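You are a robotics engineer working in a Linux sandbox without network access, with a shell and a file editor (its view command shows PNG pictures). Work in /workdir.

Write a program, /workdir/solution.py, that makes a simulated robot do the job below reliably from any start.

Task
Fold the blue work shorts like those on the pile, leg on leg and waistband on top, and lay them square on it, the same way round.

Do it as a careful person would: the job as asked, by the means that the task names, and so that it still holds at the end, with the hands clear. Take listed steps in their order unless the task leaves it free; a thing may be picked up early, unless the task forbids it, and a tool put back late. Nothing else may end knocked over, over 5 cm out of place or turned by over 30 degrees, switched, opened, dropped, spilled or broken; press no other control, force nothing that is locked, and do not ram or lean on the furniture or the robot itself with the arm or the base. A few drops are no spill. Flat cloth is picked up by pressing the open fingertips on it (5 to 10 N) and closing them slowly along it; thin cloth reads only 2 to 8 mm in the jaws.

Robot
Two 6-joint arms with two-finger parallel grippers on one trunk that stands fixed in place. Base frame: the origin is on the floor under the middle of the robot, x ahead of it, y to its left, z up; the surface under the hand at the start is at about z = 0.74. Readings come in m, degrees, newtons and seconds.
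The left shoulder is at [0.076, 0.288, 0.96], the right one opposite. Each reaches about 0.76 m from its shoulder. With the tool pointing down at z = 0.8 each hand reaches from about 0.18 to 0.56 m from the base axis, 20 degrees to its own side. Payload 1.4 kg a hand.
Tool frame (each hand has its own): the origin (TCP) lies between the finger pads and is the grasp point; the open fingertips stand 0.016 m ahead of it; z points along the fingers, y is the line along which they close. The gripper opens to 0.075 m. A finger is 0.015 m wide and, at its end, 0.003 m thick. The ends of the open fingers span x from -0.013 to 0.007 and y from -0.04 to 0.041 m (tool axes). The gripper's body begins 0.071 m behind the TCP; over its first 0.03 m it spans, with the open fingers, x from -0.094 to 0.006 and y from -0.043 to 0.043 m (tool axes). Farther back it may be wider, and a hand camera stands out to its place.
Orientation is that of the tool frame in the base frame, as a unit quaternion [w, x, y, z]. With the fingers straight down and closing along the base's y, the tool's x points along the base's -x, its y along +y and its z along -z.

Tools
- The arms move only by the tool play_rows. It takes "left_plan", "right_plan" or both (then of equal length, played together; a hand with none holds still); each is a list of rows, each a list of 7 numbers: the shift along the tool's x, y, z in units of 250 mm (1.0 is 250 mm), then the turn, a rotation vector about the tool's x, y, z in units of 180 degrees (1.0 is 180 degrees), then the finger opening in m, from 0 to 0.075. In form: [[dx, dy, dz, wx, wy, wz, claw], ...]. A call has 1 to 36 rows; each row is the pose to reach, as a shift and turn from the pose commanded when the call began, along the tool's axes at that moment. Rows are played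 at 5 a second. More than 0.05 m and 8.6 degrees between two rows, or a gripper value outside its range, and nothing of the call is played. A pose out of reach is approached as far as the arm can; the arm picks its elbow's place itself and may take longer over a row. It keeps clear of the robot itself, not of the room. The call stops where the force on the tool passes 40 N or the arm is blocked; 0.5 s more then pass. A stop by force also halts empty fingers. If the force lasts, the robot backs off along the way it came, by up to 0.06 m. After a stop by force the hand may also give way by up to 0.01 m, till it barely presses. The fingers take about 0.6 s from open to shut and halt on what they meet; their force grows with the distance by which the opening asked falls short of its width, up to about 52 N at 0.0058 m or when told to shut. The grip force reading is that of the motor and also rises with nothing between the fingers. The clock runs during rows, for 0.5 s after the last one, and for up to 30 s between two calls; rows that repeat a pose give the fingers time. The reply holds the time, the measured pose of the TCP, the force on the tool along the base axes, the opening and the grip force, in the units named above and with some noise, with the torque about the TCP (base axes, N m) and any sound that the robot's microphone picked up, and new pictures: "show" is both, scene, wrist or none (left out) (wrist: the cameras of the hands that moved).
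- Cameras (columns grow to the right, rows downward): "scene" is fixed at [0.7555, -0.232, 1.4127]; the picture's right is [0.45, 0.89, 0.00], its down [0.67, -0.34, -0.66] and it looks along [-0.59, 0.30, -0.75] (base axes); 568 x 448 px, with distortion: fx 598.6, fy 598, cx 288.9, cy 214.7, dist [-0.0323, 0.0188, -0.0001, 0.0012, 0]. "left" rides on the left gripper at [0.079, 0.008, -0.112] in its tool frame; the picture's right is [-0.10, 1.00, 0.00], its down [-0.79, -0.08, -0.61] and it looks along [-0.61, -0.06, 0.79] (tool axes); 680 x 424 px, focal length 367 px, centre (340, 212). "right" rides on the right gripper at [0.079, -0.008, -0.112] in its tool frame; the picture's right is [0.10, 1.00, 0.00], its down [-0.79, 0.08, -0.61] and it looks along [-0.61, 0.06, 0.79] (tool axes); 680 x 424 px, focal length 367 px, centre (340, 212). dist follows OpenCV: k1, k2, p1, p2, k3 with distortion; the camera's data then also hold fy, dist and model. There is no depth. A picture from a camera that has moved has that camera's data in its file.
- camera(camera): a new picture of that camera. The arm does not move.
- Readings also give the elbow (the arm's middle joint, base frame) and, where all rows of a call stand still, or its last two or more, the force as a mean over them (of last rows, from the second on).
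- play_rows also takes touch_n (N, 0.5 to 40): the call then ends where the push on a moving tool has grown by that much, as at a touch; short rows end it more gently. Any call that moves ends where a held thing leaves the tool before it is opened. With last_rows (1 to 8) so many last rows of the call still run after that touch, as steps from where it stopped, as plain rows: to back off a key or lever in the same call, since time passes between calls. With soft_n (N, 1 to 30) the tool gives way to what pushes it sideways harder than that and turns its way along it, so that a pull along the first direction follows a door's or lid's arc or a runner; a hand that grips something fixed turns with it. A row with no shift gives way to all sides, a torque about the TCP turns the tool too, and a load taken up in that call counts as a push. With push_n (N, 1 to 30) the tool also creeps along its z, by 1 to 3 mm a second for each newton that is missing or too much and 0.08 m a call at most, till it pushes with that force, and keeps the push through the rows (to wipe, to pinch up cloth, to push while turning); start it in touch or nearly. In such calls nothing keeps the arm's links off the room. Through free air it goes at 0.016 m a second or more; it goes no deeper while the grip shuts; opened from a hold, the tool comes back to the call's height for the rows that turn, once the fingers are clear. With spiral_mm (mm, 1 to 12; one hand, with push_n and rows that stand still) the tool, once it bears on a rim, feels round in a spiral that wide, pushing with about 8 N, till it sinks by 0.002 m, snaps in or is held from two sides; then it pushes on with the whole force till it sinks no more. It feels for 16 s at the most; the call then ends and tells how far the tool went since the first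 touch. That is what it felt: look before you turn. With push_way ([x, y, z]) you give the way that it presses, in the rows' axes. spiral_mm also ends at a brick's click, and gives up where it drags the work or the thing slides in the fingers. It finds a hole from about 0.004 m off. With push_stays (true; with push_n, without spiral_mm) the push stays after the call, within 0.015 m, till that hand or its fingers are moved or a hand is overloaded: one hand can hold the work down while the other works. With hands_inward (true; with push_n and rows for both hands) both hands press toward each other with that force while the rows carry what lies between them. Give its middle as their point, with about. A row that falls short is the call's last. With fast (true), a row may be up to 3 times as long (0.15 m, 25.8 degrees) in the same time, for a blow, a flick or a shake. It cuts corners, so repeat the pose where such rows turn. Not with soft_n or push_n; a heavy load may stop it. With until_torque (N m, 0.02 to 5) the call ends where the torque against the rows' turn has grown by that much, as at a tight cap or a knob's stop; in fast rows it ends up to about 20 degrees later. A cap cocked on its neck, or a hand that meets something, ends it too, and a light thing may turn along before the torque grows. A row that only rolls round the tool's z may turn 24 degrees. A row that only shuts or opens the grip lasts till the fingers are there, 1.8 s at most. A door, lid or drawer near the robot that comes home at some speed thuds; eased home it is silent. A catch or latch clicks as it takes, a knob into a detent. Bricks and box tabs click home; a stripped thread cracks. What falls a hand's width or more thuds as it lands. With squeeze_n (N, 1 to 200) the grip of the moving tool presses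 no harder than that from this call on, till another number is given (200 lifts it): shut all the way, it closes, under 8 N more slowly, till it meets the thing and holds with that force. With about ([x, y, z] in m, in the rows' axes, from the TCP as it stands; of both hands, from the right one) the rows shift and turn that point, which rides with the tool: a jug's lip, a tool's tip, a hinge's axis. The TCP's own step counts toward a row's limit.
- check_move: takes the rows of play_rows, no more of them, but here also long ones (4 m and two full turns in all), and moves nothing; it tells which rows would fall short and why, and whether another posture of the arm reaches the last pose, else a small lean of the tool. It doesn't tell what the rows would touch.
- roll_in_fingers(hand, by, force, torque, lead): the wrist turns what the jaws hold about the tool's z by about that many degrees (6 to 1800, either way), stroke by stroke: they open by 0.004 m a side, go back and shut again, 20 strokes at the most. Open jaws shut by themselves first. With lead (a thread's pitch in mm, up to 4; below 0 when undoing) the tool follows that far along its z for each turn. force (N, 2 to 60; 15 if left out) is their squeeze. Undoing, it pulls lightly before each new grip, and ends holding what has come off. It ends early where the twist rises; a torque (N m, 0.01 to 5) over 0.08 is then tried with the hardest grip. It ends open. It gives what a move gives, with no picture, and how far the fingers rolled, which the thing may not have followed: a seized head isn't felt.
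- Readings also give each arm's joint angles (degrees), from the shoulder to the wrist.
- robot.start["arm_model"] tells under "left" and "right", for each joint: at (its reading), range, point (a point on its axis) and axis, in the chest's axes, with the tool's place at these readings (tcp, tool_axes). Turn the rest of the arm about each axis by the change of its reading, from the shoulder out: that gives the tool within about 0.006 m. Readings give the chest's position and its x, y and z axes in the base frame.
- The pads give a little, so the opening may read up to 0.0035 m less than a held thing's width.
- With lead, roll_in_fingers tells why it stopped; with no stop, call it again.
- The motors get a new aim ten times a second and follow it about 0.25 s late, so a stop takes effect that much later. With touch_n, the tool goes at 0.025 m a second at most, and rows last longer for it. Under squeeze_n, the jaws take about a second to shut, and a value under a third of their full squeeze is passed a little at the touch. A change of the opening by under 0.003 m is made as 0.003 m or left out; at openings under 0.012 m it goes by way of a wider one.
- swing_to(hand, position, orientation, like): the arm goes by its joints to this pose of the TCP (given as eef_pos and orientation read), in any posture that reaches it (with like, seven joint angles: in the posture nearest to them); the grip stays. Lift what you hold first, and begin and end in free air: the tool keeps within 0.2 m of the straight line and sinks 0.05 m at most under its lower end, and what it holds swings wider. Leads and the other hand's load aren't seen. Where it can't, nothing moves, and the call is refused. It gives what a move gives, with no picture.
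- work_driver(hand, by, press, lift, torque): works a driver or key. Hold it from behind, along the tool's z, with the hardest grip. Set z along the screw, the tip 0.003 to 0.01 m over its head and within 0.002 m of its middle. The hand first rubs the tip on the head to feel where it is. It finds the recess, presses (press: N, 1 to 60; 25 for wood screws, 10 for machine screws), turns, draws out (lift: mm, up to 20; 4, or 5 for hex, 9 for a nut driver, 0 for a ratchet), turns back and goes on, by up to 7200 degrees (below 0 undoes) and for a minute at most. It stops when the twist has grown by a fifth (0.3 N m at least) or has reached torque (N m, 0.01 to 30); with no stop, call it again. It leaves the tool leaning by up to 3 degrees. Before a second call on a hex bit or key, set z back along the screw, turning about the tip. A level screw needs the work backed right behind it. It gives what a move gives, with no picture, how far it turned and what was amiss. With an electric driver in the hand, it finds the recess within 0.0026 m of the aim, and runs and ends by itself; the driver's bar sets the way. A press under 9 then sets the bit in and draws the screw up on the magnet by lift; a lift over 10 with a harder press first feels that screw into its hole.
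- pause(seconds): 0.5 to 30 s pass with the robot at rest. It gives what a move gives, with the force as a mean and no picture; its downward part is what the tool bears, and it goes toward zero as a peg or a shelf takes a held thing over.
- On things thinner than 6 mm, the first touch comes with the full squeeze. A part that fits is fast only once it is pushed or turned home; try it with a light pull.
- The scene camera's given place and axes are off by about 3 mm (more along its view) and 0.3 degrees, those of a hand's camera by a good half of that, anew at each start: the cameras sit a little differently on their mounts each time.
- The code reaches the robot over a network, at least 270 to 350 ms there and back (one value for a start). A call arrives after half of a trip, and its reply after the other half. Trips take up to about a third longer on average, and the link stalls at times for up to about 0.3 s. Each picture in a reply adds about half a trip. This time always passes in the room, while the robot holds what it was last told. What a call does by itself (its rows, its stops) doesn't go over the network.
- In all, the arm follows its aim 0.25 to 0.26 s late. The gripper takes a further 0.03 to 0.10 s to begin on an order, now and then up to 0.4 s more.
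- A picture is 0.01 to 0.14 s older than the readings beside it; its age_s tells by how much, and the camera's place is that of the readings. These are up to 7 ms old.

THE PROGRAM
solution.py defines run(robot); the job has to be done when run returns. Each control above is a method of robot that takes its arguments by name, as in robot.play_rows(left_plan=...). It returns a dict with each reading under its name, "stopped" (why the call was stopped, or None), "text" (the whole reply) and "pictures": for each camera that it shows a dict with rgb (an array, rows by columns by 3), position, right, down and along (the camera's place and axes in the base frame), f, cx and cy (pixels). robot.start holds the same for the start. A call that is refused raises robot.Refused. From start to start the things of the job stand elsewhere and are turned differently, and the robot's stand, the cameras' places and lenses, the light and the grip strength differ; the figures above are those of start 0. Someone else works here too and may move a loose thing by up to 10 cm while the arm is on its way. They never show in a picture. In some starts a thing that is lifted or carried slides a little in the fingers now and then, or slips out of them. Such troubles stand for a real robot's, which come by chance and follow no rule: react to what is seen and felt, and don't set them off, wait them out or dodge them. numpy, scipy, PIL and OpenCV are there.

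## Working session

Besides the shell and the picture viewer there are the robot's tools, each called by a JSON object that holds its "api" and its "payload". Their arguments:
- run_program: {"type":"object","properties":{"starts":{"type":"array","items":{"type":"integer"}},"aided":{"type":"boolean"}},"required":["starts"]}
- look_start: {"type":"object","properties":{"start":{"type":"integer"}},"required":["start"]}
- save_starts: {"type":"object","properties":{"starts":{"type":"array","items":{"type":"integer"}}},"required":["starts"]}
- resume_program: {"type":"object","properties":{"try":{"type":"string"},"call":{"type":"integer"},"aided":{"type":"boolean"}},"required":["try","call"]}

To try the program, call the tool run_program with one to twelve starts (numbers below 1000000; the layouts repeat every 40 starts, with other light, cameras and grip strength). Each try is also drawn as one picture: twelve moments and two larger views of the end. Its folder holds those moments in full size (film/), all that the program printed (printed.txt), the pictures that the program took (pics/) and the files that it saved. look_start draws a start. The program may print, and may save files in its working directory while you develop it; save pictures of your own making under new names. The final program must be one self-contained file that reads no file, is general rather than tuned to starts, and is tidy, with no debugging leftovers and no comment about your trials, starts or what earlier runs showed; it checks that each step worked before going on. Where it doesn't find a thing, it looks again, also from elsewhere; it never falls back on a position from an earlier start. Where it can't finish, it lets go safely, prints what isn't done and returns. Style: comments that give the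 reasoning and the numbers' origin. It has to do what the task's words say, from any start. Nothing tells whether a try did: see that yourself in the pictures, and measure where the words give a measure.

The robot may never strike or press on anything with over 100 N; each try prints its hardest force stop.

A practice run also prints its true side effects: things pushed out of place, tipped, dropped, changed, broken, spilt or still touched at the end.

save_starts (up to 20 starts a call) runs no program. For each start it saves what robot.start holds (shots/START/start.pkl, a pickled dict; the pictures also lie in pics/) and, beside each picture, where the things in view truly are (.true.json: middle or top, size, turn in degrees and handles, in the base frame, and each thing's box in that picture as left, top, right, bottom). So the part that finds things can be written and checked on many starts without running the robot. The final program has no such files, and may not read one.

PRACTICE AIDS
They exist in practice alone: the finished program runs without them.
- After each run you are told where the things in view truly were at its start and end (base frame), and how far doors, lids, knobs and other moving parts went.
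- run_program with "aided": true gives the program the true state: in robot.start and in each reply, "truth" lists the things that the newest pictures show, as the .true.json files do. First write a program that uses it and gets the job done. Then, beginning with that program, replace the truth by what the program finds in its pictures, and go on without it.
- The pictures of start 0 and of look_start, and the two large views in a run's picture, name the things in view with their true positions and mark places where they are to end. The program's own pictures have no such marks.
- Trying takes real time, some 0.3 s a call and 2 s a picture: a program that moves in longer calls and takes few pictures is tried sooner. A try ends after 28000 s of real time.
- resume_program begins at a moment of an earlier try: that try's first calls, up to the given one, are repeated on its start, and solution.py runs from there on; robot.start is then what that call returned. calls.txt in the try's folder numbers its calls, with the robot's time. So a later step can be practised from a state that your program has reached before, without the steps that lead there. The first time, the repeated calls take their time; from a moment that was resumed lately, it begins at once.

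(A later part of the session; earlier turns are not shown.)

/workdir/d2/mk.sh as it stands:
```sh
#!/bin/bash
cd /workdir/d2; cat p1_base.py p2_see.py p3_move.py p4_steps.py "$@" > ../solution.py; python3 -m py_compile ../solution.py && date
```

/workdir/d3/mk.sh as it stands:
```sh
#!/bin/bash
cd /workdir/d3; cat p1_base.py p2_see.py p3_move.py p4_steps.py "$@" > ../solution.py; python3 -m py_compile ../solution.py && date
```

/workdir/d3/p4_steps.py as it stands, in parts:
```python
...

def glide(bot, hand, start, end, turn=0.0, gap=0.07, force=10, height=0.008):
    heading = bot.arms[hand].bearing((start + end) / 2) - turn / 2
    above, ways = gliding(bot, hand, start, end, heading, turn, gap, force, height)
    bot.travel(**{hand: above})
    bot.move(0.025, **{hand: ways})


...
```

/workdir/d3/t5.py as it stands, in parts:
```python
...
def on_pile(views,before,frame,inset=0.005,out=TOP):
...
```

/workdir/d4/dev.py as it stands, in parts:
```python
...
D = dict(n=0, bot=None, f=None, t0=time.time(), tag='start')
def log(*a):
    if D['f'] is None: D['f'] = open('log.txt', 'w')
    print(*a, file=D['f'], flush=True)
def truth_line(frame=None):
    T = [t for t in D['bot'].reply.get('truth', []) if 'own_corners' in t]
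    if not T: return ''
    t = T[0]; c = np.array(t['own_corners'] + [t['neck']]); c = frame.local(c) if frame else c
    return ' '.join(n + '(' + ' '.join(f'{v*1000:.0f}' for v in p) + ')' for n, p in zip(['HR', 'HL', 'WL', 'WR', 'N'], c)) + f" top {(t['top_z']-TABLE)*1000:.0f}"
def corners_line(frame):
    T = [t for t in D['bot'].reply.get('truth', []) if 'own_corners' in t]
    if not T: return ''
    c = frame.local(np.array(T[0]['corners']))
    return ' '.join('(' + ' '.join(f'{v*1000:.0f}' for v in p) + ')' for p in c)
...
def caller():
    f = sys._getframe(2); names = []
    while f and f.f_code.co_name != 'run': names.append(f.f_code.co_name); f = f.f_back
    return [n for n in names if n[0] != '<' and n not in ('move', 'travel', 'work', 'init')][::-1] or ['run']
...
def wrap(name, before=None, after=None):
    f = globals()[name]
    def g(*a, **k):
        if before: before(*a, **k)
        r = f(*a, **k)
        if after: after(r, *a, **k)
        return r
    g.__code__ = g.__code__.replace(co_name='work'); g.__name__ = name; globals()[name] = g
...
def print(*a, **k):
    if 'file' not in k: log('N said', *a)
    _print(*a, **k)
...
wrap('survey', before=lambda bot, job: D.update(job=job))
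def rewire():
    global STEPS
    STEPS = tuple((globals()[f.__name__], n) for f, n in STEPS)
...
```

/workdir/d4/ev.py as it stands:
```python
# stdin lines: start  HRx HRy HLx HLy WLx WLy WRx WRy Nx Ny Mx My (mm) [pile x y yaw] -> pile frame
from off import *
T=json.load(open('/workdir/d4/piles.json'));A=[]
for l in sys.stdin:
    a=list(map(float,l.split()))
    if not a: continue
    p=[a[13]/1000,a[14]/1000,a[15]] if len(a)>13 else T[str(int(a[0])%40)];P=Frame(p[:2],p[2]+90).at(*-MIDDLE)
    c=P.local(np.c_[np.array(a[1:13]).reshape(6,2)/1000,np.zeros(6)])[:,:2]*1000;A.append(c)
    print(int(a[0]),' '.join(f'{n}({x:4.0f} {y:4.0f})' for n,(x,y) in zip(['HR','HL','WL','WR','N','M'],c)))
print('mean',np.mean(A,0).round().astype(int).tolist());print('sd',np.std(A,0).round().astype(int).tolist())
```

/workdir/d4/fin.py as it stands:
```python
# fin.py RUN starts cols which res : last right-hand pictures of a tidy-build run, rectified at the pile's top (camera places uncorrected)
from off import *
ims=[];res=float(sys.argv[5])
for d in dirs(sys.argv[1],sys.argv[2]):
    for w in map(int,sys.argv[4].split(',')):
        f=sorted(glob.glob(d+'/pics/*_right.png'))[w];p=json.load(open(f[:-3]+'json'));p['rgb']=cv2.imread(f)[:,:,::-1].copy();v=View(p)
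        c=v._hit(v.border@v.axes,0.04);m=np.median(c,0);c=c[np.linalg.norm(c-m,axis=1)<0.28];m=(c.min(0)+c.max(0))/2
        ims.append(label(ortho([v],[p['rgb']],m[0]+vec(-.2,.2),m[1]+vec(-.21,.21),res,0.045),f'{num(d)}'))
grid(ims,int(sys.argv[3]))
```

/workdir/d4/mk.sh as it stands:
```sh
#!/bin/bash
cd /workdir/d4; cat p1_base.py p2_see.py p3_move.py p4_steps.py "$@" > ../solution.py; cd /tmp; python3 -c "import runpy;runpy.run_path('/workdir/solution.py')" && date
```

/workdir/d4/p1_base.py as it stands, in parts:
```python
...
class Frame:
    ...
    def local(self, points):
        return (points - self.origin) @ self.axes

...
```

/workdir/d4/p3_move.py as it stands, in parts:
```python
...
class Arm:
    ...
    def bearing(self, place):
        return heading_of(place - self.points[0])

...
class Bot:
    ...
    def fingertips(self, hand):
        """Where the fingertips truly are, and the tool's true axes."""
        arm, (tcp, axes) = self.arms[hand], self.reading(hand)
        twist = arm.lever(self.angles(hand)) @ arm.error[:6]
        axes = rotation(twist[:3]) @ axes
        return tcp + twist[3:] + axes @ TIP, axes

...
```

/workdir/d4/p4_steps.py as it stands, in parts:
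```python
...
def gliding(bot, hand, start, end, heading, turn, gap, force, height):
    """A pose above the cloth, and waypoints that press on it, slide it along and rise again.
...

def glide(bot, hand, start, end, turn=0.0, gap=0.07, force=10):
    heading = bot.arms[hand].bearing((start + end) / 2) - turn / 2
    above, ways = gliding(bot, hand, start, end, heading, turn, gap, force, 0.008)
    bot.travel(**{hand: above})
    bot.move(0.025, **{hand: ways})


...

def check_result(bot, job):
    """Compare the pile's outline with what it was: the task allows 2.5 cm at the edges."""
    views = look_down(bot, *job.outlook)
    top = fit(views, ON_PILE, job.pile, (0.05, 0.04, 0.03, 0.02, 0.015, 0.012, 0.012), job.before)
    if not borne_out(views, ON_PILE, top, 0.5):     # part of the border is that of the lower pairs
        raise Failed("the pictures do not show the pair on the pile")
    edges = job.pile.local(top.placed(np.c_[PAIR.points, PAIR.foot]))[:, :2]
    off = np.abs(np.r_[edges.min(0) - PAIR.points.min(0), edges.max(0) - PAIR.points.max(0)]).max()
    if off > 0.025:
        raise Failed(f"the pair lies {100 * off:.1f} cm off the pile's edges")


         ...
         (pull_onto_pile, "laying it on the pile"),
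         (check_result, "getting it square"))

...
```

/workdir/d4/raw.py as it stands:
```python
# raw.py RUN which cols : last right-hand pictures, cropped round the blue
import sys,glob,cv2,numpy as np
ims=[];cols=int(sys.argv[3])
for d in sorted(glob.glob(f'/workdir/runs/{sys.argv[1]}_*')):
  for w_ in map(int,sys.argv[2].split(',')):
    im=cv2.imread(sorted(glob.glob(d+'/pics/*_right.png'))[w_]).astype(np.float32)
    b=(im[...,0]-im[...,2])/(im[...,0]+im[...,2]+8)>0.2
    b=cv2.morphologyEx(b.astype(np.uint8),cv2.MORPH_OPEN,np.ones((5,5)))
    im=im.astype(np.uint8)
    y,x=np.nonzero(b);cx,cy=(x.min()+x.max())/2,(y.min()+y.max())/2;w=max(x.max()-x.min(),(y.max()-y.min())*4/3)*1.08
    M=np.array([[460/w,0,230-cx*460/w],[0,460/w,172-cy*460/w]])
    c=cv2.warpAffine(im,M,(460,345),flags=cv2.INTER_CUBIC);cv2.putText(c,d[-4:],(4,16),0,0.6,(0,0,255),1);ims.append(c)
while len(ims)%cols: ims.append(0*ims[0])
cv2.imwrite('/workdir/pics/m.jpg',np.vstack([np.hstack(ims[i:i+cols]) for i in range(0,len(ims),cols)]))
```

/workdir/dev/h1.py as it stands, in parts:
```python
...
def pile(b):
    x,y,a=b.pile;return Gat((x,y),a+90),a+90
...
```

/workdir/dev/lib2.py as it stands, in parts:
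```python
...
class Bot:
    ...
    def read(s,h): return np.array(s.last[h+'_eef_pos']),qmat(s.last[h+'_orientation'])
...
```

{"api": "run_program", "payload": {"starts": [1072,1073,1074,1075,1076,1077,1078,1079,1080,1081,1082,1083]}}

```text
start 1072: the program ran to its end; ended at 213 s after 67 calls; force stops 0; side effects: none; picture: runs/037_start1072/film.png
truly, at the start (base frame, m): blue work shorts middle [0.426, 0.1, 0.743], its own corners (two of the hem, then the upper outer ends) [[0.685, -0.2, 0.746], [0.641, 0.433, 0.746], [0.171, 0.281, 0.747], [0.199, -0.111, 0.751]], the middle of its top edge [0.185, 0.083, 0.742], 100% lying open; folded blue shorts middle [0.403, -0.397, 0.764], turned -91.0 degrees; folded blue shorts middle [0.383, -0.397, 0.748], turned -94.0 degrees
truly, at the end (base frame, m): blue work shorts middle [0.385, -0.375, 0.782], its own corners (two of the hem, then the upper outer ends) [[0.469, -0.547, 0.774], [0.451, -0.557, 0.782], [0.541, -0.415, 0.776], [0.516, -0.436, 0.789]], the middle of its top edge [0.528, -0.254, 0.802], 31% lying open; folded blue shorts middle [0.403, -0.397, 0.764], turned -91.0 degrees; folded blue shorts middle [0.383, -0.397, 0.748], turned -94.0 degrees
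The shorts are folded and lie square on the pile.

start 1073: the program ran to its end; ended at 210 s after 67 calls; force stops 0; side effects: none; picture: runs/037_start1073/film.png
truly, at the start (base frame, m): blue work shorts middle [0.426, 0.0, 0.743], its own corners (two of the hem, then the upper outer ends) [[0.685, -0.3, 0.746], [0.641, 0.333, 0.746], [0.171, 0.181, 0.747], [0.199, -0.211, 0.751]], the middle of its top edge [0.185, -0.017, 0.742], 100% lying open; folded blue shorts middle [0.336, -0.47, 0.764], turned -88.0 degrees; folded blue shorts middle [0.317, -0.472, 0.748], turned -91.0 degrees
truly, at the end (base frame, m): blue work shorts middle [0.319, -0.452, 0.782], its own corners (two of the hem, then the upper outer ends) [[0.408, -0.622, 0.774], [0.403, -0.611, 0.791], [0.469, -0.488, 0.777], [0.455, -0.509, 0.792]], the middle of its top edge [0.459, -0.324, 0.8], 30% lying open; folded blue shorts middle [0.336, -0.47, 0.764], turned -88.0 degrees; folded blue shorts middle [0.317, -0.472, 0.748], turned -91.0 degrees
The shorts are folded and lie square on the pile.

start 1074: the program ran to its end; ended at 202 s after 65 calls; force stops 0; side effects: none; picture: runs/037_start1074/film.png
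truly, at the start (base frame, m): blue work shorts middle [0.426, 0.05, 0.743], its own corners (two of the hem, then the upper outer ends) [[0.685, -0.25, 0.746], [0.641, 0.383, 0.746], [0.171, 0.231, 0.747], [0.199, -0.161, 0.751]], the middle of its top edge [0.185, 0.033, 0.742], 100% lying open; folded blue shorts middle [0.425, -0.456, 0.764], turned -86.0 degrees; folded blue shorts middle [0.406, -0.457, 0.748], turned -88.0 degrees
truly, at the end (base frame, m): blue work shorts middle [0.405, -0.446, 0.782], its own corners (two of the hem, then the upper outer ends) [[0.502, -0.607, 0.773], [0.493, -0.62, 0.782], [0.563, -0.48, 0.774], [0.545, -0.482, 0.796]], the middle of its top edge [0.535, -0.299, 0.794], 30% lying open; folded blue shorts middle [0.425, -0.456, 0.764], turned -86.0 degrees; folded blue shorts middle [0.406, -0.457, 0.748], turned -88.0 degrees
The shorts are folded and lie square on the pile.

start 1075: the program ran to its end; ended at 221 s after 67 calls; force stops 0; side effects: none; picture: runs/037_start1075/film.png
truly, at the start (base frame, m): blue work shorts middle [0.476, -0.1, 0.743], its own corners (two of the hem, then the upper outer ends) [[0.735, -0.4, 0.746], [0.691, 0.233, 0.746], [0.221, 0.081, 0.747], [0.249, -0.311, 0.751]], the middle of its top edge [0.235, -0.117, 0.742], 100% lying open
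truly, at the end (base frame, m): blue work shorts middle [0.407, -0.616, 0.782], its own corners (two of the hem, then the upper outer ends) [[0.528, -0.758, 0.763], [0.511, -0.771, 0.791], [0.563, -0.629, 0.773], [0.536, -0.673, 0.781]], the middle of its top edge [0.529, -0.488, 0.801], 30% lying open; folded blue shorts middle [0.413, -0.632, 0.764], turned -81.0 degrees; folded blue shorts middle [0.396, -0.631, 0.748], turned -83.0 degrees
The shorts are folded and lie square on the pile.

start 1076: the program ran to its end; ended at 218 s after 67 calls; force stops 0; side effects: none; picture: runs/037_start1076/film.png
truly, at the start (base frame, m): blue work shorts middle [0.476, -0.1, 0.743], its own corners (two of the hem, then the upper outer ends) [[0.735, -0.4, 0.746], [0.691, 0.233, 0.746], [0.221, 0.081, 0.747], [0.249, -0.311, 0.751]], the middle of its top edge [0.235, -0.117, 0.742], 100% lying open
truly, at the end (base frame, m): blue work shorts middle [0.431, -0.62, 0.781], its own corners (two of the hem, then the upper outer ends) [[0.539, -0.782, 0.773], [0.514, -0.788, 0.788], [0.591, -0.623, 0.774], [0.571, -0.671, 0.781]], the middle of its top edge [0.557, -0.485, 0.799], 32% lying open; folded blue shorts middle [0.447, -0.63, 0.764], turned -79.0 degrees; folded blue shorts middle [0.43, -0.628, 0.748], turned -82.0 degrees
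The shorts are folded and lie square on the pile.

start 1077: the program ran to its end; ended at 207 s after 67 calls; force stops 0; side effects: none; picture: runs/037_start1077/film.png
truly, at the start (base frame, m): blue work shorts middle [0.426, 0.1, 0.743], its own corners (two of the hem, then the upper outer ends) [[0.685, -0.2, 0.746], [0.641, 0.433, 0.746], [0.171, 0.281, 0.747], [0.199, -0.111, 0.751]], the middle of its top edge [0.185, 0.083, 0.742], 100% lying open; folded blue shorts middle [0.448, -0.428, 0.764], turned -94.0 degrees; folded blue shorts middle [0.428, -0.424, 0.748], turned -96.0 degrees
truly, at the end (base frame, m): blue work shorts middle [0.431, -0.4, 0.782], its own corners (two of the hem, then the upper outer ends) [[0.511, -0.581, 0.774], [0.493, -0.577, 0.793], [0.586, -0.429, 0.777], [0.56, -0.467, 0.782]], the middle of its top edge [0.573, -0.286, 0.8], 31% lying open; folded blue shorts middle [0.448, -0.428, 0.764], turned -94.0 degrees; folded blue shorts middle [0.428, -0.424, 0.748], turned -96.0 degrees
The shorts are folded and lie square on the pile.

start 1078: the program ran to its end; ended at 206 s after 65 calls; force stops 0; side effects: none; picture: runs/037_start1078/film.png
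truly, at the start (base frame, m): blue work shorts middle [0.426, 0.05, 0.743], its own corners (two of the hem, then the upper outer ends) [[0.685, -0.25, 0.746], [0.641, 0.383, 0.746], [0.171, 0.231, 0.747], [0.199, -0.161, 0.751]], the middle of its top edge [0.185, 0.033, 0.742], 100% lying open
truly, at the end (base frame, m): blue work shorts middle [0.362, -0.47, 0.782], its own corners (two of the hem, then the upper outer ends) [[0.503, -0.603, 0.774], [0.489, -0.611, 0.789], [0.518, -0.447, 0.775], [0.509, -0.471, 0.79]], the middle of its top edge [0.446, -0.299, 0.801], 31% lying open; folded blue shorts middle [0.391, -0.483, 0.764], turned -72.0 degrees; folded blue shorts middle [0.369, -0.478, 0.748], turned -74.0 degrees
The shorts are folded and lie square on the pile.

start 1079: the program ran to its end; ended at 203 s after 67 calls; force stops 0; side effects: none; picture: runs/037_start1079/film.png
truly, at the start (base frame, m): blue work shorts middle [0.476, 0.1, 0.743], its own corners (two of the hem, then the upper outer ends) [[0.735, -0.2, 0.746], [0.691, 0.433, 0.746], [0.221, 0.281, 0.747], [0.249, -0.111, 0.751]], the middle of its top edge [0.235, 0.083, 0.742], 100% lying open; folded blue shorts middle [0.434, -0.422, 0.764], turned -80.0 degrees; folded blue shorts middle [0.416, -0.421, 0.748], turned -83.0 degrees
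truly, at the end (base frame, m): blue work shorts middle [0.415, -0.403, 0.781], its own corners (two of the hem, then the upper outer ends) [[0.533, -0.553, 0.773], [0.519, -0.565, 0.777], [0.576, -0.409, 0.777], [0.558, -0.437, 0.782]], the middle of its top edge [0.531, -0.254, 0.801], 31% lying open; folded blue shorts middle [0.434, -0.422, 0.764], turned -80.0 degrees; folded blue shorts middle [0.416, -0.421, 0.748], turned -83.0 degrees
The shorts are folded and lie square on the pile.

start 1080: the program ran to its end; ended at 204 s after 65 calls; force stops 0; side effects: none; picture: runs/037_start1080/film.png
truly, at the start (base frame, m): blue work shorts middle [0.476, -0.05, 0.743], its own corners (two of the hem, then the upper outer ends) [[0.735, -0.35, 0.746], [0.691, 0.283, 0.746], [0.221, 0.131, 0.747], [0.249, -0.261, 0.751]], the middle of its top edge [0.235, -0.067, 0.742], 100% lying open; folded blue shorts middle [0.446, -0.565, 0.764], turned -101.0 degrees; folded blue shorts middle [0.431, -0.554, 0.748], turned -104.0 degrees
truly, at the end (base frame, m): blue work shorts middle [0.434, -0.543, 0.781], its own corners (two of the hem, then the upper outer ends) [[0.482, -0.728, 0.774], [0.464, -0.724, 0.794], [0.578, -0.603, 0.777], [0.55, -0.637, 0.782]], the middle of its top edge [0.599, -0.456, 0.8], 31% lying open; folded blue shorts middle [0.446, -0.565, 0.764], turned -101.0 degrees; folded blue shorts middle [0.431, -0.554, 0.748], turned -104.0 degrees
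The shorts are folded and lie square on the pile.

start 1081: the program ran to its end; ended at 210 s after 67 calls; force stops 0; side effects: none; picture: runs/037_start1081/film.png
truly, at the start (base frame, m): blue work shorts middle [0.426, 0.1, 0.743], its own corners (two of the hem, then the upper outer ends) [[0.685, -0.2, 0.746], [0.641, 0.433, 0.746], [0.171, 0.281, 0.747], [0.199, -0.111, 0.751]], the middle of its top edge [0.185, 0.083, 0.742], 100% lying open; folded blue shorts middle [0.381, -0.431, 0.764], turned -101.0 degrees; folded blue shorts middle [0.366, -0.42, 0.748], turned -104.0 degrees
truly, at the end (base frame, m): blue work shorts middle [0.366, -0.407, 0.782], its own corners (two of the hem, then the upper outer ends) [[0.422, -0.595, 0.773], [0.423, -0.576, 0.794], [0.507, -0.473, 0.774], [0.485, -0.49, 0.784]], the middle of its top edge [0.524, -0.313, 0.801], 30% lying open; folded blue shorts middle [0.381, -0.431, 0.764], turned -101.0 degrees; folded blue shorts middle [0.366, -0.42, 0.748], turned -104.0 degrees
The shorts are folded and lie square on the pile.

start 1082: the program ran to its end; ended at 207 s after 65 calls; force stops 0; side effects: none; picture: runs/037_start1082/film.png
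truly, at the start (base frame, m): blue work shorts middle [0.426, 0.0, 0.743], its own corners (two of the hem, then the upper outer ends) [[0.685, -0.3, 0.746], [0.641, 0.333, 0.746], [0.171, 0.181, 0.747], [0.199, -0.211, 0.751]], the middle of its top edge [0.185, -0.017, 0.742], 100% lying open; folded blue shorts middle [0.376, -0.523, 0.764], turned -94.0 degrees; folded blue shorts middle [0.356, -0.518, 0.748], turned -97.0 degrees
truly, at the end (base frame, m): blue work shorts middle [0.36, -0.501, 0.782], its own corners (two of the hem, then the upper outer ends) [[0.436, -0.677, 0.774], [0.419, -0.677, 0.791], [0.513, -0.547, 0.776], [0.489, -0.568, 0.782]], the middle of its top edge [0.508, -0.387, 0.801], 31% lying open; folded blue shorts middle [0.356, -0.518, 0.748], turned -97.0 degrees
The shorts are folded and lie square on the pile.

start 1083: the program ran to its end; ended at 217 s after 68 calls; force stops 0; side effects: none; picture: runs/037_start1083/film.png
truly, at the start (base frame, m): blue work shorts middle [0.426, -0.1, 0.743], its own corners (two of the hem, then the upper outer ends) [[0.685, -0.4, 0.746], [0.641, 0.233, 0.746], [0.171, 0.081, 0.747], [0.199, -0.311, 0.751]], the middle of its top edge [0.185, -0.117, 0.742], 100% lying open
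truly, at the end (base frame, m): blue work shorts middle [0.381, -0.592, 0.782], its own corners (two of the hem, then the upper outer ends) [[0.493, -0.747, 0.773], [0.477, -0.749, 0.794], [0.537, -0.602, 0.777], [0.52, -0.636, 0.785]], the middle of its top edge [0.506, -0.455, 0.801], 31% lying open; folded blue shorts middle [0.398, -0.614, 0.764], turned -81.0 degrees; folded blue shorts middle [0.381, -0.613, 0.748], turned -84.0 degrees
The shorts are folded and lie square on the pile.
```

```bash
cd /workdir/d4; cat > e037.txt <<'E'
1072 469 -547 451 -557 541 -415 516 -436 528 -254 385 -375 403 -397 -91
1073 408 -622 403 -611 469 -488 455 -509 459 -324 319 -452 336 -470 -88
1074 502 -607 493 -620 563 -480 545 -482 535 -299 405 -446 425 -456 -86
1075 528 -758 511 -771 563 -629 536 -673 529 -488 407 -616 413 -632 -81
1076 539 -782 514 -788 591 -623 571 -671 557 -485 431 -620 447 -630 -79
1077 511 -581 493 -577 586 -429 560 -467 573 -286 431 -400 448 -428 -94
1078 503 -603 489 -611 518 -447 509 -471 446 -299 362 -470 391 -483 -72
1079 533 -553 519 -565 576 -409 558 -437 531 -254 415 -403 434 -422 -80
1080 482 -728 464 -724 578 -603 550 -637 599 -456 434 -543 446 -565 -101
1081 422 -595 423 -576 507 -473 485 -490 524 -313 366 -407 381 -431 -101
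1082 436 -677 419 -677 513 -547 489 -568 508 -387 360 -501 376 -523 -94
1083 493 -747 477 -749 537 -602 520 -636 506 -455 381 -592 398 -614 -81
E
python3 ev.py < e037.txt; python3 fin.py 037 all 6 -2,-1 0.0016; cp /workdir/pics/m.jpg /workdir/pics/m1.jpg; python3 raw.py 037 -2 4
```

```text
1072 HR( 200 -300) HL( 182 -310) WL( 269 -167) WR( 245 -188) N( 253   -6) M( 113 -129)
1073 HR( 198 -305) HL( 193 -294) WL( 263 -174) WR( 249 -194) N( 259   -9) M( 115 -132)
1074 HR( 197 -307) HL( 187 -319) WL( 267 -185) WR( 249 -185) N( 252   -2) M( 112 -140)
1075 HR( 225 -293) HL( 206 -304) WL( 280 -172) WR( 246 -211) N( 268  -27) M( 128 -134)
1076 HR( 192 -318) HL( 167 -319) WL( 274 -172) WR( 245 -215) N( 267  -30) M( 117 -138)
1077 HR( 205 -299) HL( 186 -296) WL( 269 -142) WR( 245 -182) N( 246   -1) M( 112 -124)
1078 HR( 200 -300) HL( 185 -303) WL( 263 -156) WR( 247 -176) N( 240    7) M( 107 -130)
1079 HR( 206 -297) HL( 190 -307) WL( 273 -163) WR( 251 -187) N( 256   -2) M( 116 -129)
1080 HR( 197 -304) HL( 179 -304) WL( 268 -163) WR( 247 -202) N( 260  -15) M( 115 -132)
1081 HR( 203 -304) HL( 200 -285) WL( 263 -168) WR( 244 -189) N( 249   -8) M( 112 -130)
1082 HR( 202 -300) HL( 185 -302) WL( 269 -165) WR( 247 -188) N( 253   -6) M( 114 -130)
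1083 HR( 204 -297) HL( 188 -297) WL( 270 -161) WR( 248 -192) N( 263  -11) M( 118 -127)
mean [[202, -302], [187, -303], [269, -166], [247, -192], [255, -9], [115, -131]]
sd [[8, 6], [10, 9], [5, 10], [2, 11], [8, 10], [5, 4]]
```

View /workdir/pics/m1.jpg

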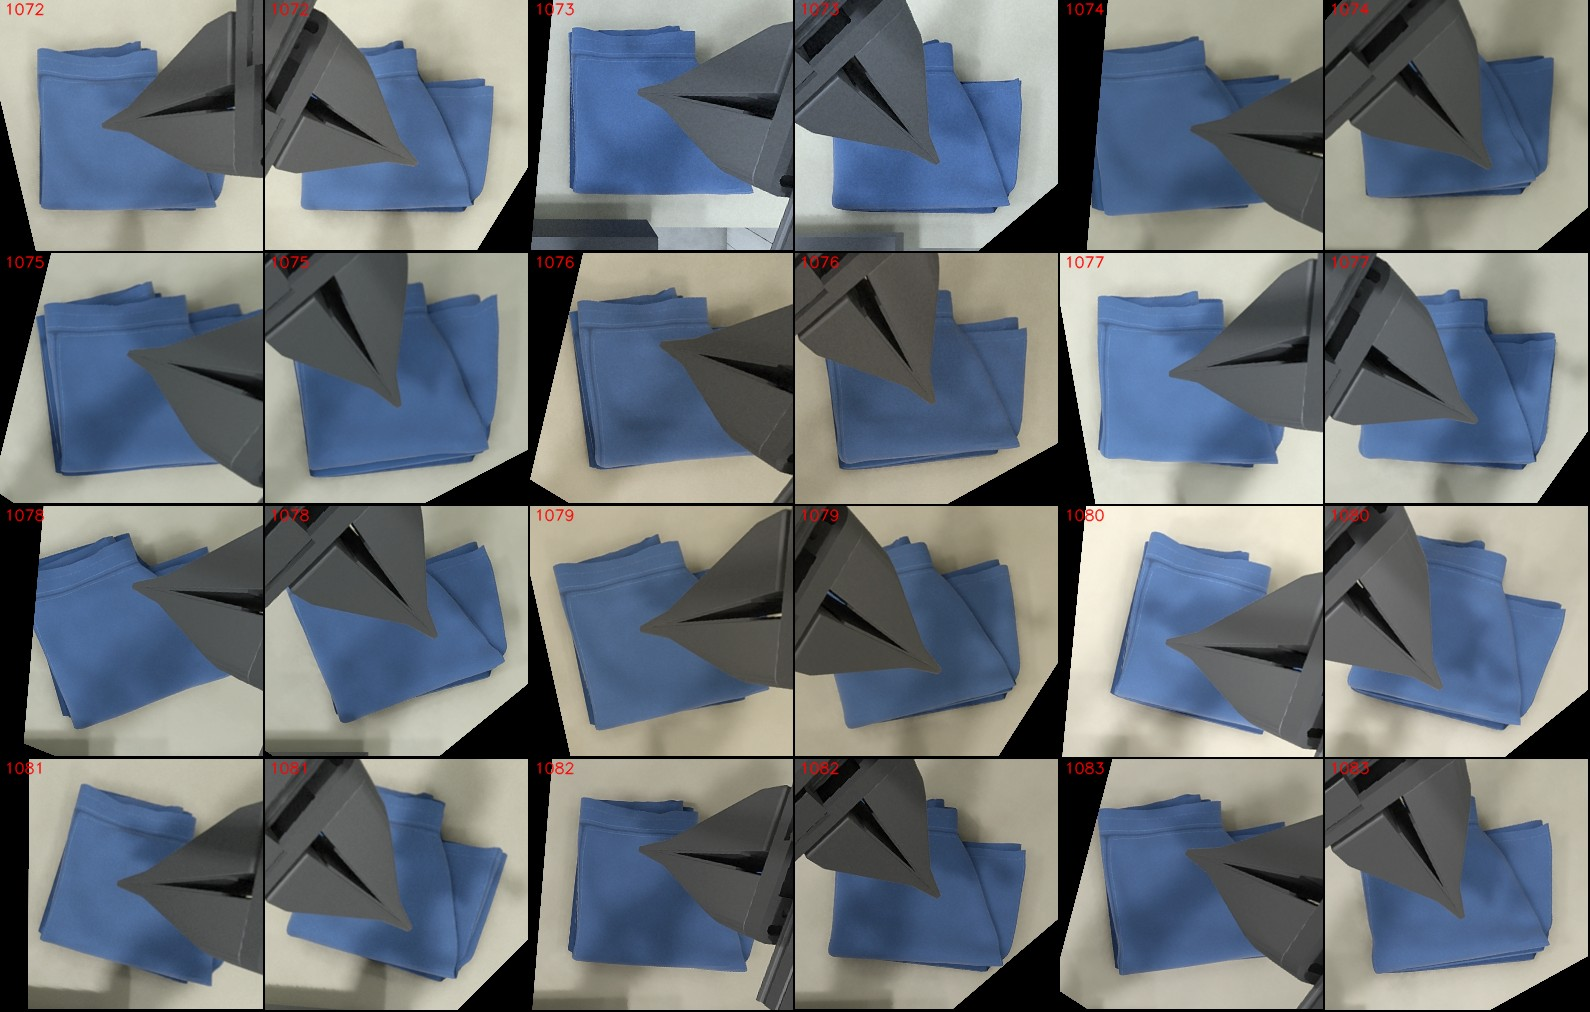

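```bash
cd /workdir/d4; cat x4.py | cut -c1-200 | head -40; python3 - <<'E'
s=open('p4_steps.py').read()
s=s.replace('''def glide(bot, hand, start, end, turn=0.0, gap=0.07, force=10):
    heading = bot.arms[hand].bearing((start + end) / 2) - turn / 2
    above, ways = gliding(bot, hand, start, end, heading, turn, gap, force, 0.008)''','''def glide(bot, hand, start, end, turn=0.0, gap=0.07, force=10, height=0.008):
    heading = bot.arms[hand].bearing((start + end) / 2) - turn / 2
    above, ways = gliding(bot, hand, start, end, heading, turn, gap, force, height)''')
s=s.replace('''def check_result(bot, job):''','''def smooth_top(bot, job):
    """Brush the top layer toward the waistband, too lightly to move those below."""
    for start, end in (((0.05, -0.215), (0.24, -0.145)), ((0.05, -0.13), (0.24, -0.09))):
        glide(bot, "right", job.pile(*start), job.pile(*end), gap=0.0, force=0.5, height=0.042)


def check_result(bot, job):''')
s=s.replace('''         (check_result, "getting''','''         (smooth_top, "smoothing the top"),
         (check_result, "getting''')
open('p4_steps.py','w').write(s)
s=open('dev.py').read()
s=s.replace("def rewire():",'''def on_pile(tag, bot):
    P = D['job'].pile; log('N', tag, np.round(P.local(bot.fingertips('right')[0]) * 1000), truth_line(P), 'C', corners_line(P))
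def brushed(r, bot, hand, *a, **k):
    if 'smooth_top' in caller() or k.get('height', 0) > 0.02: on_pile('brush', bot)
wrap('glide', after=brushed)
wrap('smooth_top', before=lambda bot, job: on_pile('laid', bot))
def rewire():''')
open('dev.py','w').write(s)
E
./mk.sh; python3 dry.py 19,35,32,25,36 2>&1 | tail -15; ./mk.sh dev.py
```

```text
def pat(r, bot, job):
    pair = job.pair
    note('pat0', pair)
    if D['V'][1] == 'p':
        axes = bot.arms['left'].reaching(pair(0.245, -0.13, 0.08), pointing_down(pair.heading), pair.heading)
        ways = [Way(resting(pair(0.24, -0.13), axes, 0.075, z), axes, 0.075) for z in (0.08, 0.008)]
        bot.travel(left=ways[0])
        bot.move(0.02, left=[ways[1], Way(force=up(-3)), Way(), Way(force=ZERO), ways[0]])
    else:
        axes = lean(20, pair.heading) @ pointing_down(pair.heading - 90)
        ways = [reach(bot, "left", pair(u, v, z), axes, 0.0, pair.heading) for u, v, z in ((0.2, -0.14, 0.08), (0.2, -0.14, 0.018), (0.29, -0.16, 0.012), (0.29, -0.16, 0.08))]
        bot.travel(left=ways[0]); bot.move(0.02, left=ways[1:])
    views = look_from_both_sides(bot, job.pair(*MIDDLE))
    job.pair = expect("the folded pair", views, PAIR_WITHOUT_BAND, job.pair)
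    note('pat1', job.pair)
wrap('unroll_band', after=pat); rewire()
_run = run
def run(robot):
    global STROKE
    k = int(robot.start['pictures']['scene']['position'][0] * 1e4); V = D['V'] = 'AB'[k % 2] + 'ps'[k // 2 % 2]; log('N variant', V)
    if V[0] == 'B': STROKE = ((0.06, 0.1), (0.07, 0.021), (0.17, 0.021), (0.28, 0.024), (0.28, 0.09))
    _run(robot)
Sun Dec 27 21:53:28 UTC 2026
 dips [0.859 0.845 0.858] ['travel', 'glide', 'smooth_top']
The shorts are folded and lie square on the pile.
  clock 220 0
start 35
The shorts are folded and lie square on the pile.
  clock 210 0
start 32
The shorts are folded and lie square on the pile.
  clock 214 0
start 25
The shorts are folded and lie square on the pile.
  clock 211 0
start 36
The shorts are folded and lie square on the pile.
  clock 210 0
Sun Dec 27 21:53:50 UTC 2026
```

{"api": "run_program", "payload": {"starts": [1075,1076,1051,1065,1052,1072], "aided": true}}

```text
start 1075: the program ran to its end; ended at 239 s after 71 calls; force stops 0; side effects: none; picture: runs/038_start1075/film.png
truly, at the start (base frame, m): blue work shorts middle [0.476, -0.1, 0.743], its own corners (two of the hem, then the upper outer ends) [[0.735, -0.4, 0.746], [0.691, 0.233, 0.746], [0.221, 0.081, 0.747], [0.249, -0.311, 0.751]], the middle of its top edge [0.235, -0.117, 0.742], 100% lying open
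truly, at the end (base frame, m): blue work shorts middle [0.54, -0.555, 0.774], its own corners (two of the hem, then the upper outer ends) [[0.48, -0.772, 0.774], [0.543, -0.739, 0.742], [0.691, -0.56, 0.742], [0.691, -0.575, 0.75]], the middle of its top edge [0.624, -0.398, 0.756], 26% lying open
Trouble while getting it square: the pictures do not show the pair on the pile.
Not done: getting it square.

start 1076: the program ran to its end; ended at 231 s after 71 calls; force stops 0; side effects: none; picture: runs/038_start1076/film.png
truly, at the start (base frame, m): blue work shorts middle [0.476, -0.1, 0.743], its own corners (two of the hem, then the upper outer ends) [[0.735, -0.4, 0.746], [0.691, 0.233, 0.746], [0.221, 0.081, 0.747], [0.249, -0.311, 0.751]], the middle of its top edge [0.235, -0.117, 0.742], 100% lying open
truly, at the end (base frame, m): blue work shorts middle [0.496, -0.588, 0.787], its own corners (two of the hem, then the upper outer ends) [[0.53, -0.782, 0.771], [0.522, -0.789, 0.783], [0.601, -0.609, 0.743], [0.666, -0.516, 0.747]], the middle of its top edge [0.555, -0.436, 0.749], 25% lying open
Trouble while getting it square: the pictures do not show the pair on the pile.
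Not done: getting it square.

start 1051: the program ran to its end; ended at 224 s after 69 calls; force stops 0; side effects: none; picture: runs/038_start1051/film.png
truly, at the start (base frame, m): blue work shorts middle [0.426, 0.05, 0.743], its own corners (two of the hem, then the upper outer ends) [[0.685, -0.25, 0.746], [0.641, 0.383, 0.746], [0.171, 0.231, 0.747], [0.199, -0.161, 0.751]], the middle of its top edge [0.185, 0.033, 0.742], 100% lying open; folded blue shorts middle [0.333, -0.494, 0.764], turned -89.0 degrees; folded blue shorts middle [0.313, -0.497, 0.748], turned -92.0 degrees
truly, at the end (base frame, m): blue work shorts middle [0.408, -0.454, 0.78], its own corners (two of the hem, then the upper outer ends) [[0.418, -0.645, 0.767], [0.41, -0.651, 0.787], [0.568, -0.468, 0.742], [0.596, -0.44, 0.751]], the middle of its top edge [0.522, -0.283, 0.742], 29% lying open; folded blue shorts middle [0.333, -0.494, 0.764], turned -89.0 degrees; folded blue shorts middle [0.313, -0.497, 0.748], turned -92.0 degrees
Trouble while getting it square: the pictures do not show the pair on the pile.
Not done: getting it square.

start 1065: the program ran to its end; ended at 228 s after 69 calls; force stops 0; side effects: none; picture: runs/038_start1065/film.png
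truly, at the start (base frame, m): blue work shorts middle [0.426, 0.0, 0.743], its own corners (two of the hem, then the upper outer ends) [[0.685, -0.3, 0.746], [0.641, 0.333, 0.746], [0.171, 0.181, 0.747], [0.199, -0.211, 0.751]], the middle of its top edge [0.185, -0.017, 0.742], 100% lying open; folded blue shorts middle [0.449, -0.497, 0.748], turned -114.0 degrees; folded blue shorts middle [0.454, -0.515, 0.764], turned -112.0 degrees
truly, at the end (base frame, m): blue work shorts middle [0.498, -0.502, 0.787], its own corners (two of the hem, then the upper outer ends) [[0.454, -0.686, 0.773], [0.444, -0.673, 0.795], [0.604, -0.562, 0.741], [0.631, -0.584, 0.745]], the middle of its top edge [0.658, -0.4, 0.782], 27% lying open; folded blue shorts middle [0.454, -0.515, 0.764], turned -112.0 degrees; folded blue shorts middle [0.449, -0.497, 0.748], turned -114.0 degrees
Trouble while getting it square: the pictures do not show the pair on the pile.
Not done: getting it square.

start 1052: the program ran to its end; ended at 216 s after 69 calls; force stops 0; side effects: none; picture: runs/038_start1052/film.png
truly, at the start (base frame, m): blue work shorts middle [0.426, 0.05, 0.743], its own corners (two of the hem, then the upper outer ends) [[0.685, -0.25, 0.746], [0.641, 0.383, 0.746], [0.171, 0.231, 0.747], [0.199, -0.161, 0.751]], the middle of its top edge [0.185, 0.033, 0.742], 100% lying open; folded blue shorts middle [0.393, -0.484, 0.764], turned -71.0 degrees; folded blue shorts middle [0.37, -0.479, 0.748], turned -74.0 degrees
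truly, at the end (base frame, m): blue work shorts middle [0.368, -0.463, 0.781], its own corners (two of the hem, then the upper outer ends) [[0.51, -0.595, 0.773], [0.493, -0.599, 0.792], [0.526, -0.435, 0.774], [0.519, -0.476, 0.781]], the middle of its top edge [0.456, -0.298, 0.803], 31% lying open; folded blue shorts middle [0.393, -0.484, 0.764], turned -71.0 degrees; folded blue shorts middle [0.37, -0.479, 0.748], turned -74.0 degrees
The shorts are folded and lie square on the pile.

start 1072: the program ran to its end; ended at 234 s after 71 calls; force stops 0; side effects: none; picture: runs/038_start1072/film.png
truly, at the start (base frame, m): blue work shorts middle [0.426, 0.1, 0.743], its own corners (two of the hem, then the upper outer ends) [[0.685, -0.2, 0.746], [0.641, 0.433, 0.746], [0.171, 0.281, 0.747], [0.199, -0.111, 0.751]], the middle of its top edge [0.185, 0.083, 0.742], 100% lying open; folded blue shorts middle [0.403, -0.397, 0.764], turned -91.0 degrees; folded blue shorts middle [0.383, -0.397, 0.748], turned -94.0 degrees
truly, at the end (base frame, m): blue work shorts middle [0.393, -0.367, 0.782], its own corners (two of the hem, then the upper outer ends) [[0.47, -0.549, 0.774], [0.456, -0.547, 0.788], [0.542, -0.402, 0.773], [0.554, -0.383, 0.791]], the middle of its top edge [0.521, -0.213, 0.768], 30% lying open; folded blue shorts middle [0.403, -0.397, 0.764], turned -91.0 degrees; folded blue shorts middle [0.383, -0.397, 0.748], turned -94.0 degrees
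The shorts are folded and lie square on the pile.
```

```bash
cd /workdir/d4; cp p4_steps.py old10/p4_038_brush.py; cp old10/solution_033.py ../solution.py; cmp ../solution.py ../runs/037_start1072/solution.py && echo "proven file restored"; for d in ../runs/038_*; do echo "== ${d##*start}"; grep -E "^N (laid|brush)" $d/log.txt | cut -c1-135; grep "smooth_top/glide" $d/log.txt | cut -c1-130; done
```

```text
proven file restored
== 1051
N laid [ -32. -267.  126.] HR(201 -300 29) HL(186 -304 49) WL(272 -163 36) WR(249 -185 47) N(257 -3 61) top 63 C (-5 -266 53) (201 -300
N brush [ 237. -145.   98.] HR(201 -300 29) HL(187 -305 47) WL(286 -149 19) WR(303 -132 43) N(261 35 25) top 77 C (45 -285 48) (201 -30
N brush [237. -92.  99.] HR(201 -300 27) HL(193 -306 46) WL(360 -131 2) WR(389 -104 11) N(323 56 2) top 86 C (111 -292 44) (389 -104 11
[196.1|1613] smooth_top/glide |r [ 264 -568 843] e[1 0 1] F[ 1 -2 0] g0.0 q[-50 27 100 53 92 -11]
[200.8|1689] smooth_top/glide |r [ 446 -488 838] e[-3 0 -4] F[-1 0 0] g0.0 q[-26 49 63 68 92 13]
[202.9|1707] smooth_top/glide |r [ 257 -482 841] e[-1 1 -1] F[ 3 -2 0] g0.0 q[-40 14 118 48 92 -10]
[207.6|1789] smooth_top/glide |r [ 443 -435 839] e[-3 -2 -3] F[ 0 1 -2] g0.0 q[-19 44 73 64 92 10]
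== 1052
N laid [ -29. -267.  126.] HR(209 -293 33) HL(192 -292 52) WL(275 -147 34) WR(249 -189 41) N(251 -3 63) top 64 C (0 -274 52) (209 -293 
N brush [ 237. -145.   95.] HR(209 -293 33) HL(192 -292 52) WL(275 -147 34) WR(254 -184 41) N(252 2 63) top 64 C (7 -277 43) (209 -293 
N brush [238. -91.  96.] HR(209 -293 33) HL(192 -292 52) WL(275 -147 34) WR(255 -183 41) N(252 5 63) top 64 C (7 -277 43) (209 -293 33)
[189.4|1638] smooth_top/glide |r [ 334 -570 841] e[ 0 1 -1] F[-2 1 0] g0.0 q[-42 42 75 67 90 -6]
[194.0|1698] smooth_top/glide |r [ 489 -445 835] e[-3 -1 -8] F[-4 2 0] g0.0 q[-19 61 42 79 91 17]
[196.0|1699] smooth_top/glide |r [ 306 -488 838] e[-1 3 -4] F[ 3 -1 -1] g0.0 q[-34 27 101 57 90 -6]
[200.7|1760] smooth_top/glide |r [ 473 -394 836] e[-2 -2 -6] F[-3 0 -1] g0.0 q[-14 54 55 75 90 15]
== 1065
N laid [ -33. -262.  127.] HR(198 -306 34) HL(179 -299 55) WL(275 -155 39) WR(249 -198 41) N(260 -12 61) top 63 C (198 -306 34) (266 5 
N brush [ 242. -147.  105.] HR(198 -306 34) HL(181 -299 55) WL(288 -142 29) WR(295 -164 40) N(266 24 53) top 78 C (198 -306 34) (266 29
N brush [237. -94. 100.] HR(198 -306 33) HL(184 -298 55) WL(290 -135 1) WR(323 -145 5) N(278 35 42) top 96 C (322 -166 41) (277 37 32) 
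[199.7|1605] smooth_top/glide |r [ 351 -546 844] e[-1 0 2] F[-1 1 1] g0.0 q[-40 37 82 61 88 -9]
[204.4|1682] smooth_top/glide |r [ 555 -555 845] e[ 1 -3 0] F[-5 3 -2] g0.0 q[-27 64 35 61 90 2]
[206.6|1697] smooth_top/glide |r [ 384 -468 840] e[ 0 -1 -2] F[ 5 -3 0] g0.0 q[-27 35 88 58 88 -6]
[211.3|1776] smooth_top/glide |r [ 571 -504 840] e[-4 -3 -5] F[-8 3 -1] g0.0 q[-22 62 40 59 89 0]
== 1072
N laid [ -30. -264.  128.] HR(200 -303 34) HL(185 -300 50) WL(265 -159 36) WR(242 -184 43) N(244 -4 62) top 62 C (-3 -272 54) (200 -303
N brush [ 237. -145.   99.] HR(200 -303 34) HL(186 -301 48) WL(270 -155 34) WR(281 -136 53) N(246 33 30) top 75 C (31 -287 50) (200 -30
N brush [237. -93.  99.] HR(200 -303 34) HL(186 -301 48) WL(270 -155 33) WR(282 -136 51) N(246 33 28) top 75 C (31 -287 50) (200 -303 3
[207.5|1654] smooth_top/glide |r [ 319 -458 842] e[-2 1 0] F[-1 1 0] g0.0 q[-29 20 109 50 92 -11]
[212.2|1725] smooth_top/glide |r [ 509 -392 839] e[-3 0 -3] F[ 2 0 -1] g0.0 q[-11 60 44 77 93 6]
[214.3|1735] smooth_top/glide |r [ 323 -373 839] e[ 1 1 -3] F[2 0 1] g0.0 q[-13 16 116 48 92 -6]
[219.0|1812] smooth_top/glide |r [ 510 -339 839] e[-3 -3 -3] F[-7 1 -2] g0.0 q[-4 57 48 75 92 2]
== 1075
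N laid [ -44. -271.  126.] HR(188 -307 35) HL(180 -294 61) WL(266 -181 34) WR(245 -199 41) N(268 -15 61) top 63 C (-15 -260 48) (188 -3
N brush [ 238. -145.  100.] HR(188 -307 35) HL(184 -300 53) WL(328 -129 1) WR(326 -142 8) N(285 41 32) top 89 C (95 -294 39) (326 -142 
N brush [239. -92. 101.] HR(170 -296 34) HL(238 -274 2) WL(413 -121 2) WR(410 -136 10) N(373 50 16) top 88 C (151 -284 47) (410 -136 10
[211.1|1691] smooth_top/glide |r [ 348 -709 839] e[ 0 2 -4] F[-5 8 -2] g0.0 q[-58 57 45 65 89 -12]
[215.8|1767] smooth_top/glide |r [ 522 -613 840] e[-2 -1 -5] F[-6 4 -1] g0.0 q[-36 56 49 51 94 8]
[218.0|1785] smooth_top/glide |r [ 341 -633 843] e[ 7 -6 1] F[ 2 -2 1] g0.0 q[-52 43 71 58 90 -13]
[222.7|1864] smooth_top/glide |r [ 515 -559 841] e[-1 -2 -2] F[-5 3 -1] g0.0 q[-31 57 45 61 92 8]
== 1076
N laid [ -44. -276.  127.] HR(192 -316 32) HL(175 -323 45) WL(269 -176 35) WR(249 -201 43) N(262 -18 61) top 63 C (-8 -278 43) (192 -31
N brush [ 236. -148.  101.] HR(192 -316 32) HL(175 -323 45) WL(279 -169 31) WR(321 -114 6) N(266 21 26) top 88 C (61 -302 45) (192 -316
N brush [238. -93. 100.] HR(189 -317 31) HL(180 -322 43) WL(290 -159 3) WR(370 -79 7) N(275 19 9) top 85 C (143 -317 43) (312 -159 5) (
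[203.6|1710] smooth_top/glide |r [ 374 -706 847] e[0 0 3] F[-4 6 -1] g0.0 q[-52 60 40 67 87 -9]
[208.3|1789] smooth_top/glide |r [ 545 -607 841] e[-4 -3 -6] F[ 0 1 -1] g0.0 q[-31 59 46 49 95 10]
[210.5|1803] smooth_top/glide |r [ 359 -623 841] e[ 0 -1 -1] F[-2 3 -1] g0.0 q[-46 53 55 72 90 -8]
[215.2|1881] smooth_top/glide |r [ 538 -553 840] e[-2 -3 -5] F[-2 0 0] g0.0 q[-28 61 40 61 93 10]
```

```bash
cd /workdir/d4; python3 raw.py 038 -2 3; tail -5 ../runs/038_start1075/calls.txt; grep -n "^\[" ../runs/038_start1075/log.txt | tail -9 | cut -c1-110
```

```text
67 218.0 s play_rows
68 222.7 s play_rows
69 226.2 s play_rows
70 231.8 s play_rows
71 238.7 s play_rows
181:[206.5|1654] pull_onto_pile/carry |r [ 325 -757 799] e[17 20 9] F[1 5 3] g7.8 q[-71 63 46 55 70 6]
184:[209.0|1690] pull_onto_pile |r [ 264 -781 866] e[ 0 3 -4] F[0 3 0] g34.6 q[-76 55 45 60 74 0]
187:[211.1|1691] smooth_top/glide |r [ 348 -709 839] e[ 0 2 -4] F[-5 8 -2] g0.0 q[-58 57 45 65 89 -12]
189:[215.8|1767] smooth_top/glide |r [ 522 -613 840] e[-2 -1 -5] F[-6 4 -1] g0.0 q[-36 56 49 51 94 8]
192:[218.0|1785] smooth_top/glide |r [ 341 -633 843] e[ 7 -6 1] F[ 2 -2 1] g0.0 q[-52 43 71 58 90 -13]
194:[222.7|1864] smooth_top/glide |r [ 515 -559 841] e[-1 -2 -2] F[-5 3 -1] g0.0 q[-31 57 45 61 92 8]
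197:[226.2|1875] check_result/look_down |r [ 325 -631 1017] e[ 14 -10 -4] F[-3 2 -3] g0.0 q[-40 28 62 80 112 -
199:[231.8|1881] check_result/look_down |r [ 416 -536 1020] e[ 3 -4 -1] F[-1 1 -1] g0.0 q[-51 30 58 82 68 60]
206:[238.7|1887] finish/let_go |l [298 360 947] e[-2 0 -3] F[1 0 0] g0.0 q[ -7 -3 111 72 87 -70] |r [ 300 -361
```

View /workdir/pics/m.jpg

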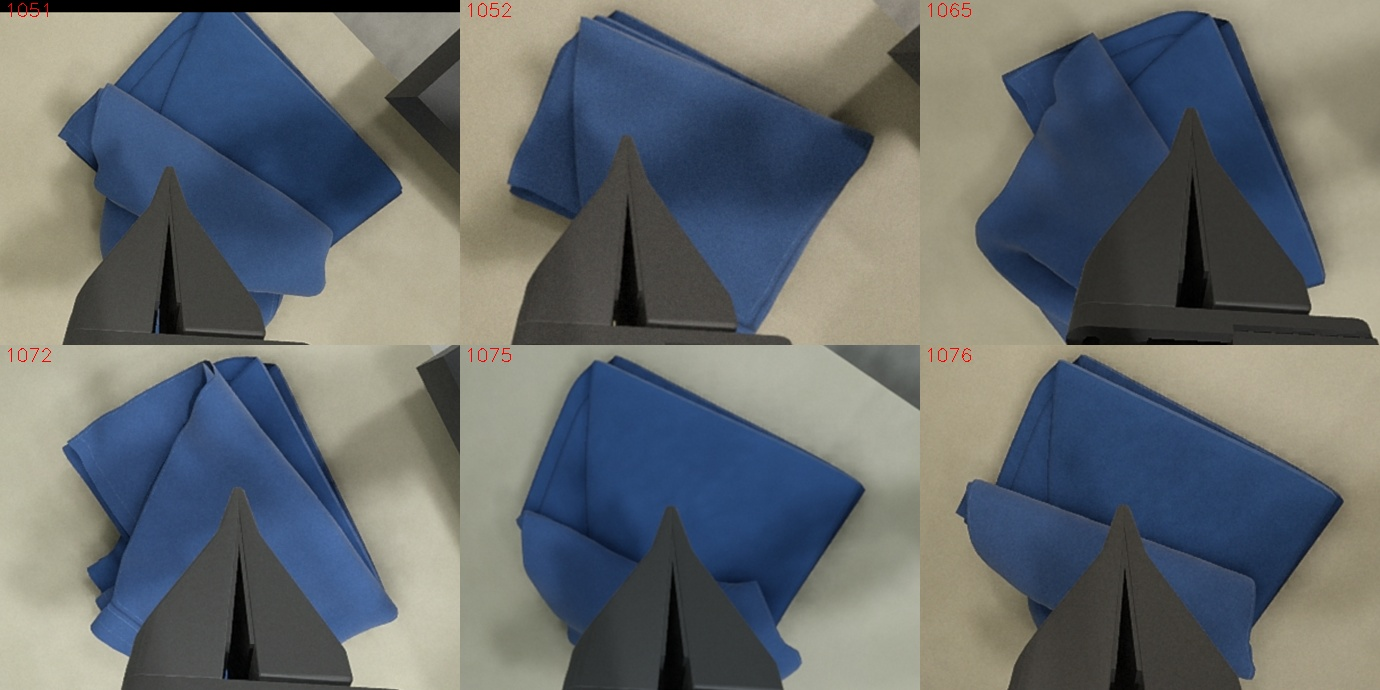

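```bash
cd /workdir/d4; cat > x5.py <<'E'
NUDGES = dict(A=((0.15, -0.16), 1.0, 0.042), B=((0.15, -0.16), 2.5, 0.042), C=((0.215, -0.15), 1.5, 0.039))
def smooth_top(bot, job):
    k = int(bot.robot.start['pictures']['scene']['position'][0] * 1e4) % 3
    on_pile('laid', bot)
    for name in ('ABC' * 2)[k:k + 3]:
        (u, v), force, height = NUDGES[name]
        log('N variant', name)
        glide(bot, "right", job.pile(u, v), job.pile(u + 0.017, v + 0.006), gap=0.0, force=force, height=height)
rewire()
E
./mk.sh dev.py x5.py; cat > nud.py <<'E'
import sys,glob,re,numpy as np
R={}
for d in sorted(glob.glob(f'/workdir/runs/{sys.argv[1]}_*')):
    prev=None;i=0;v='-'
    for l in open(d+'/log.txt'):
        if l.startswith('N variant'): v=l.split()[2]
        if l.startswith(('N laid','N brush')) and 'HR(' in l:
            c=np.array(re.findall(r'-?\d+',l[l.index('HR('):])[:16],int)
            if prev is not None:
                R.setdefault(v,[]).append((i,d[-4:],c-prev,c));i+=1
            prev=c
for v in sorted(R):
    print('variant',v)
    for i,s,x,c in sorted(R[v],key=lambda r:r[0]): print(' ',i,s,f'dWR({x[9]} {x[10]}) dWL({x[6]} {x[7]}) dN({x[12]} {x[13]}) dHR {x[0]} dHL {x[3]} | WR {c[9]} WL {c[6]} N({c[12]} {c[13]}) top {c[15]}')
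E
```

```text
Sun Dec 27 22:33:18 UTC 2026
```

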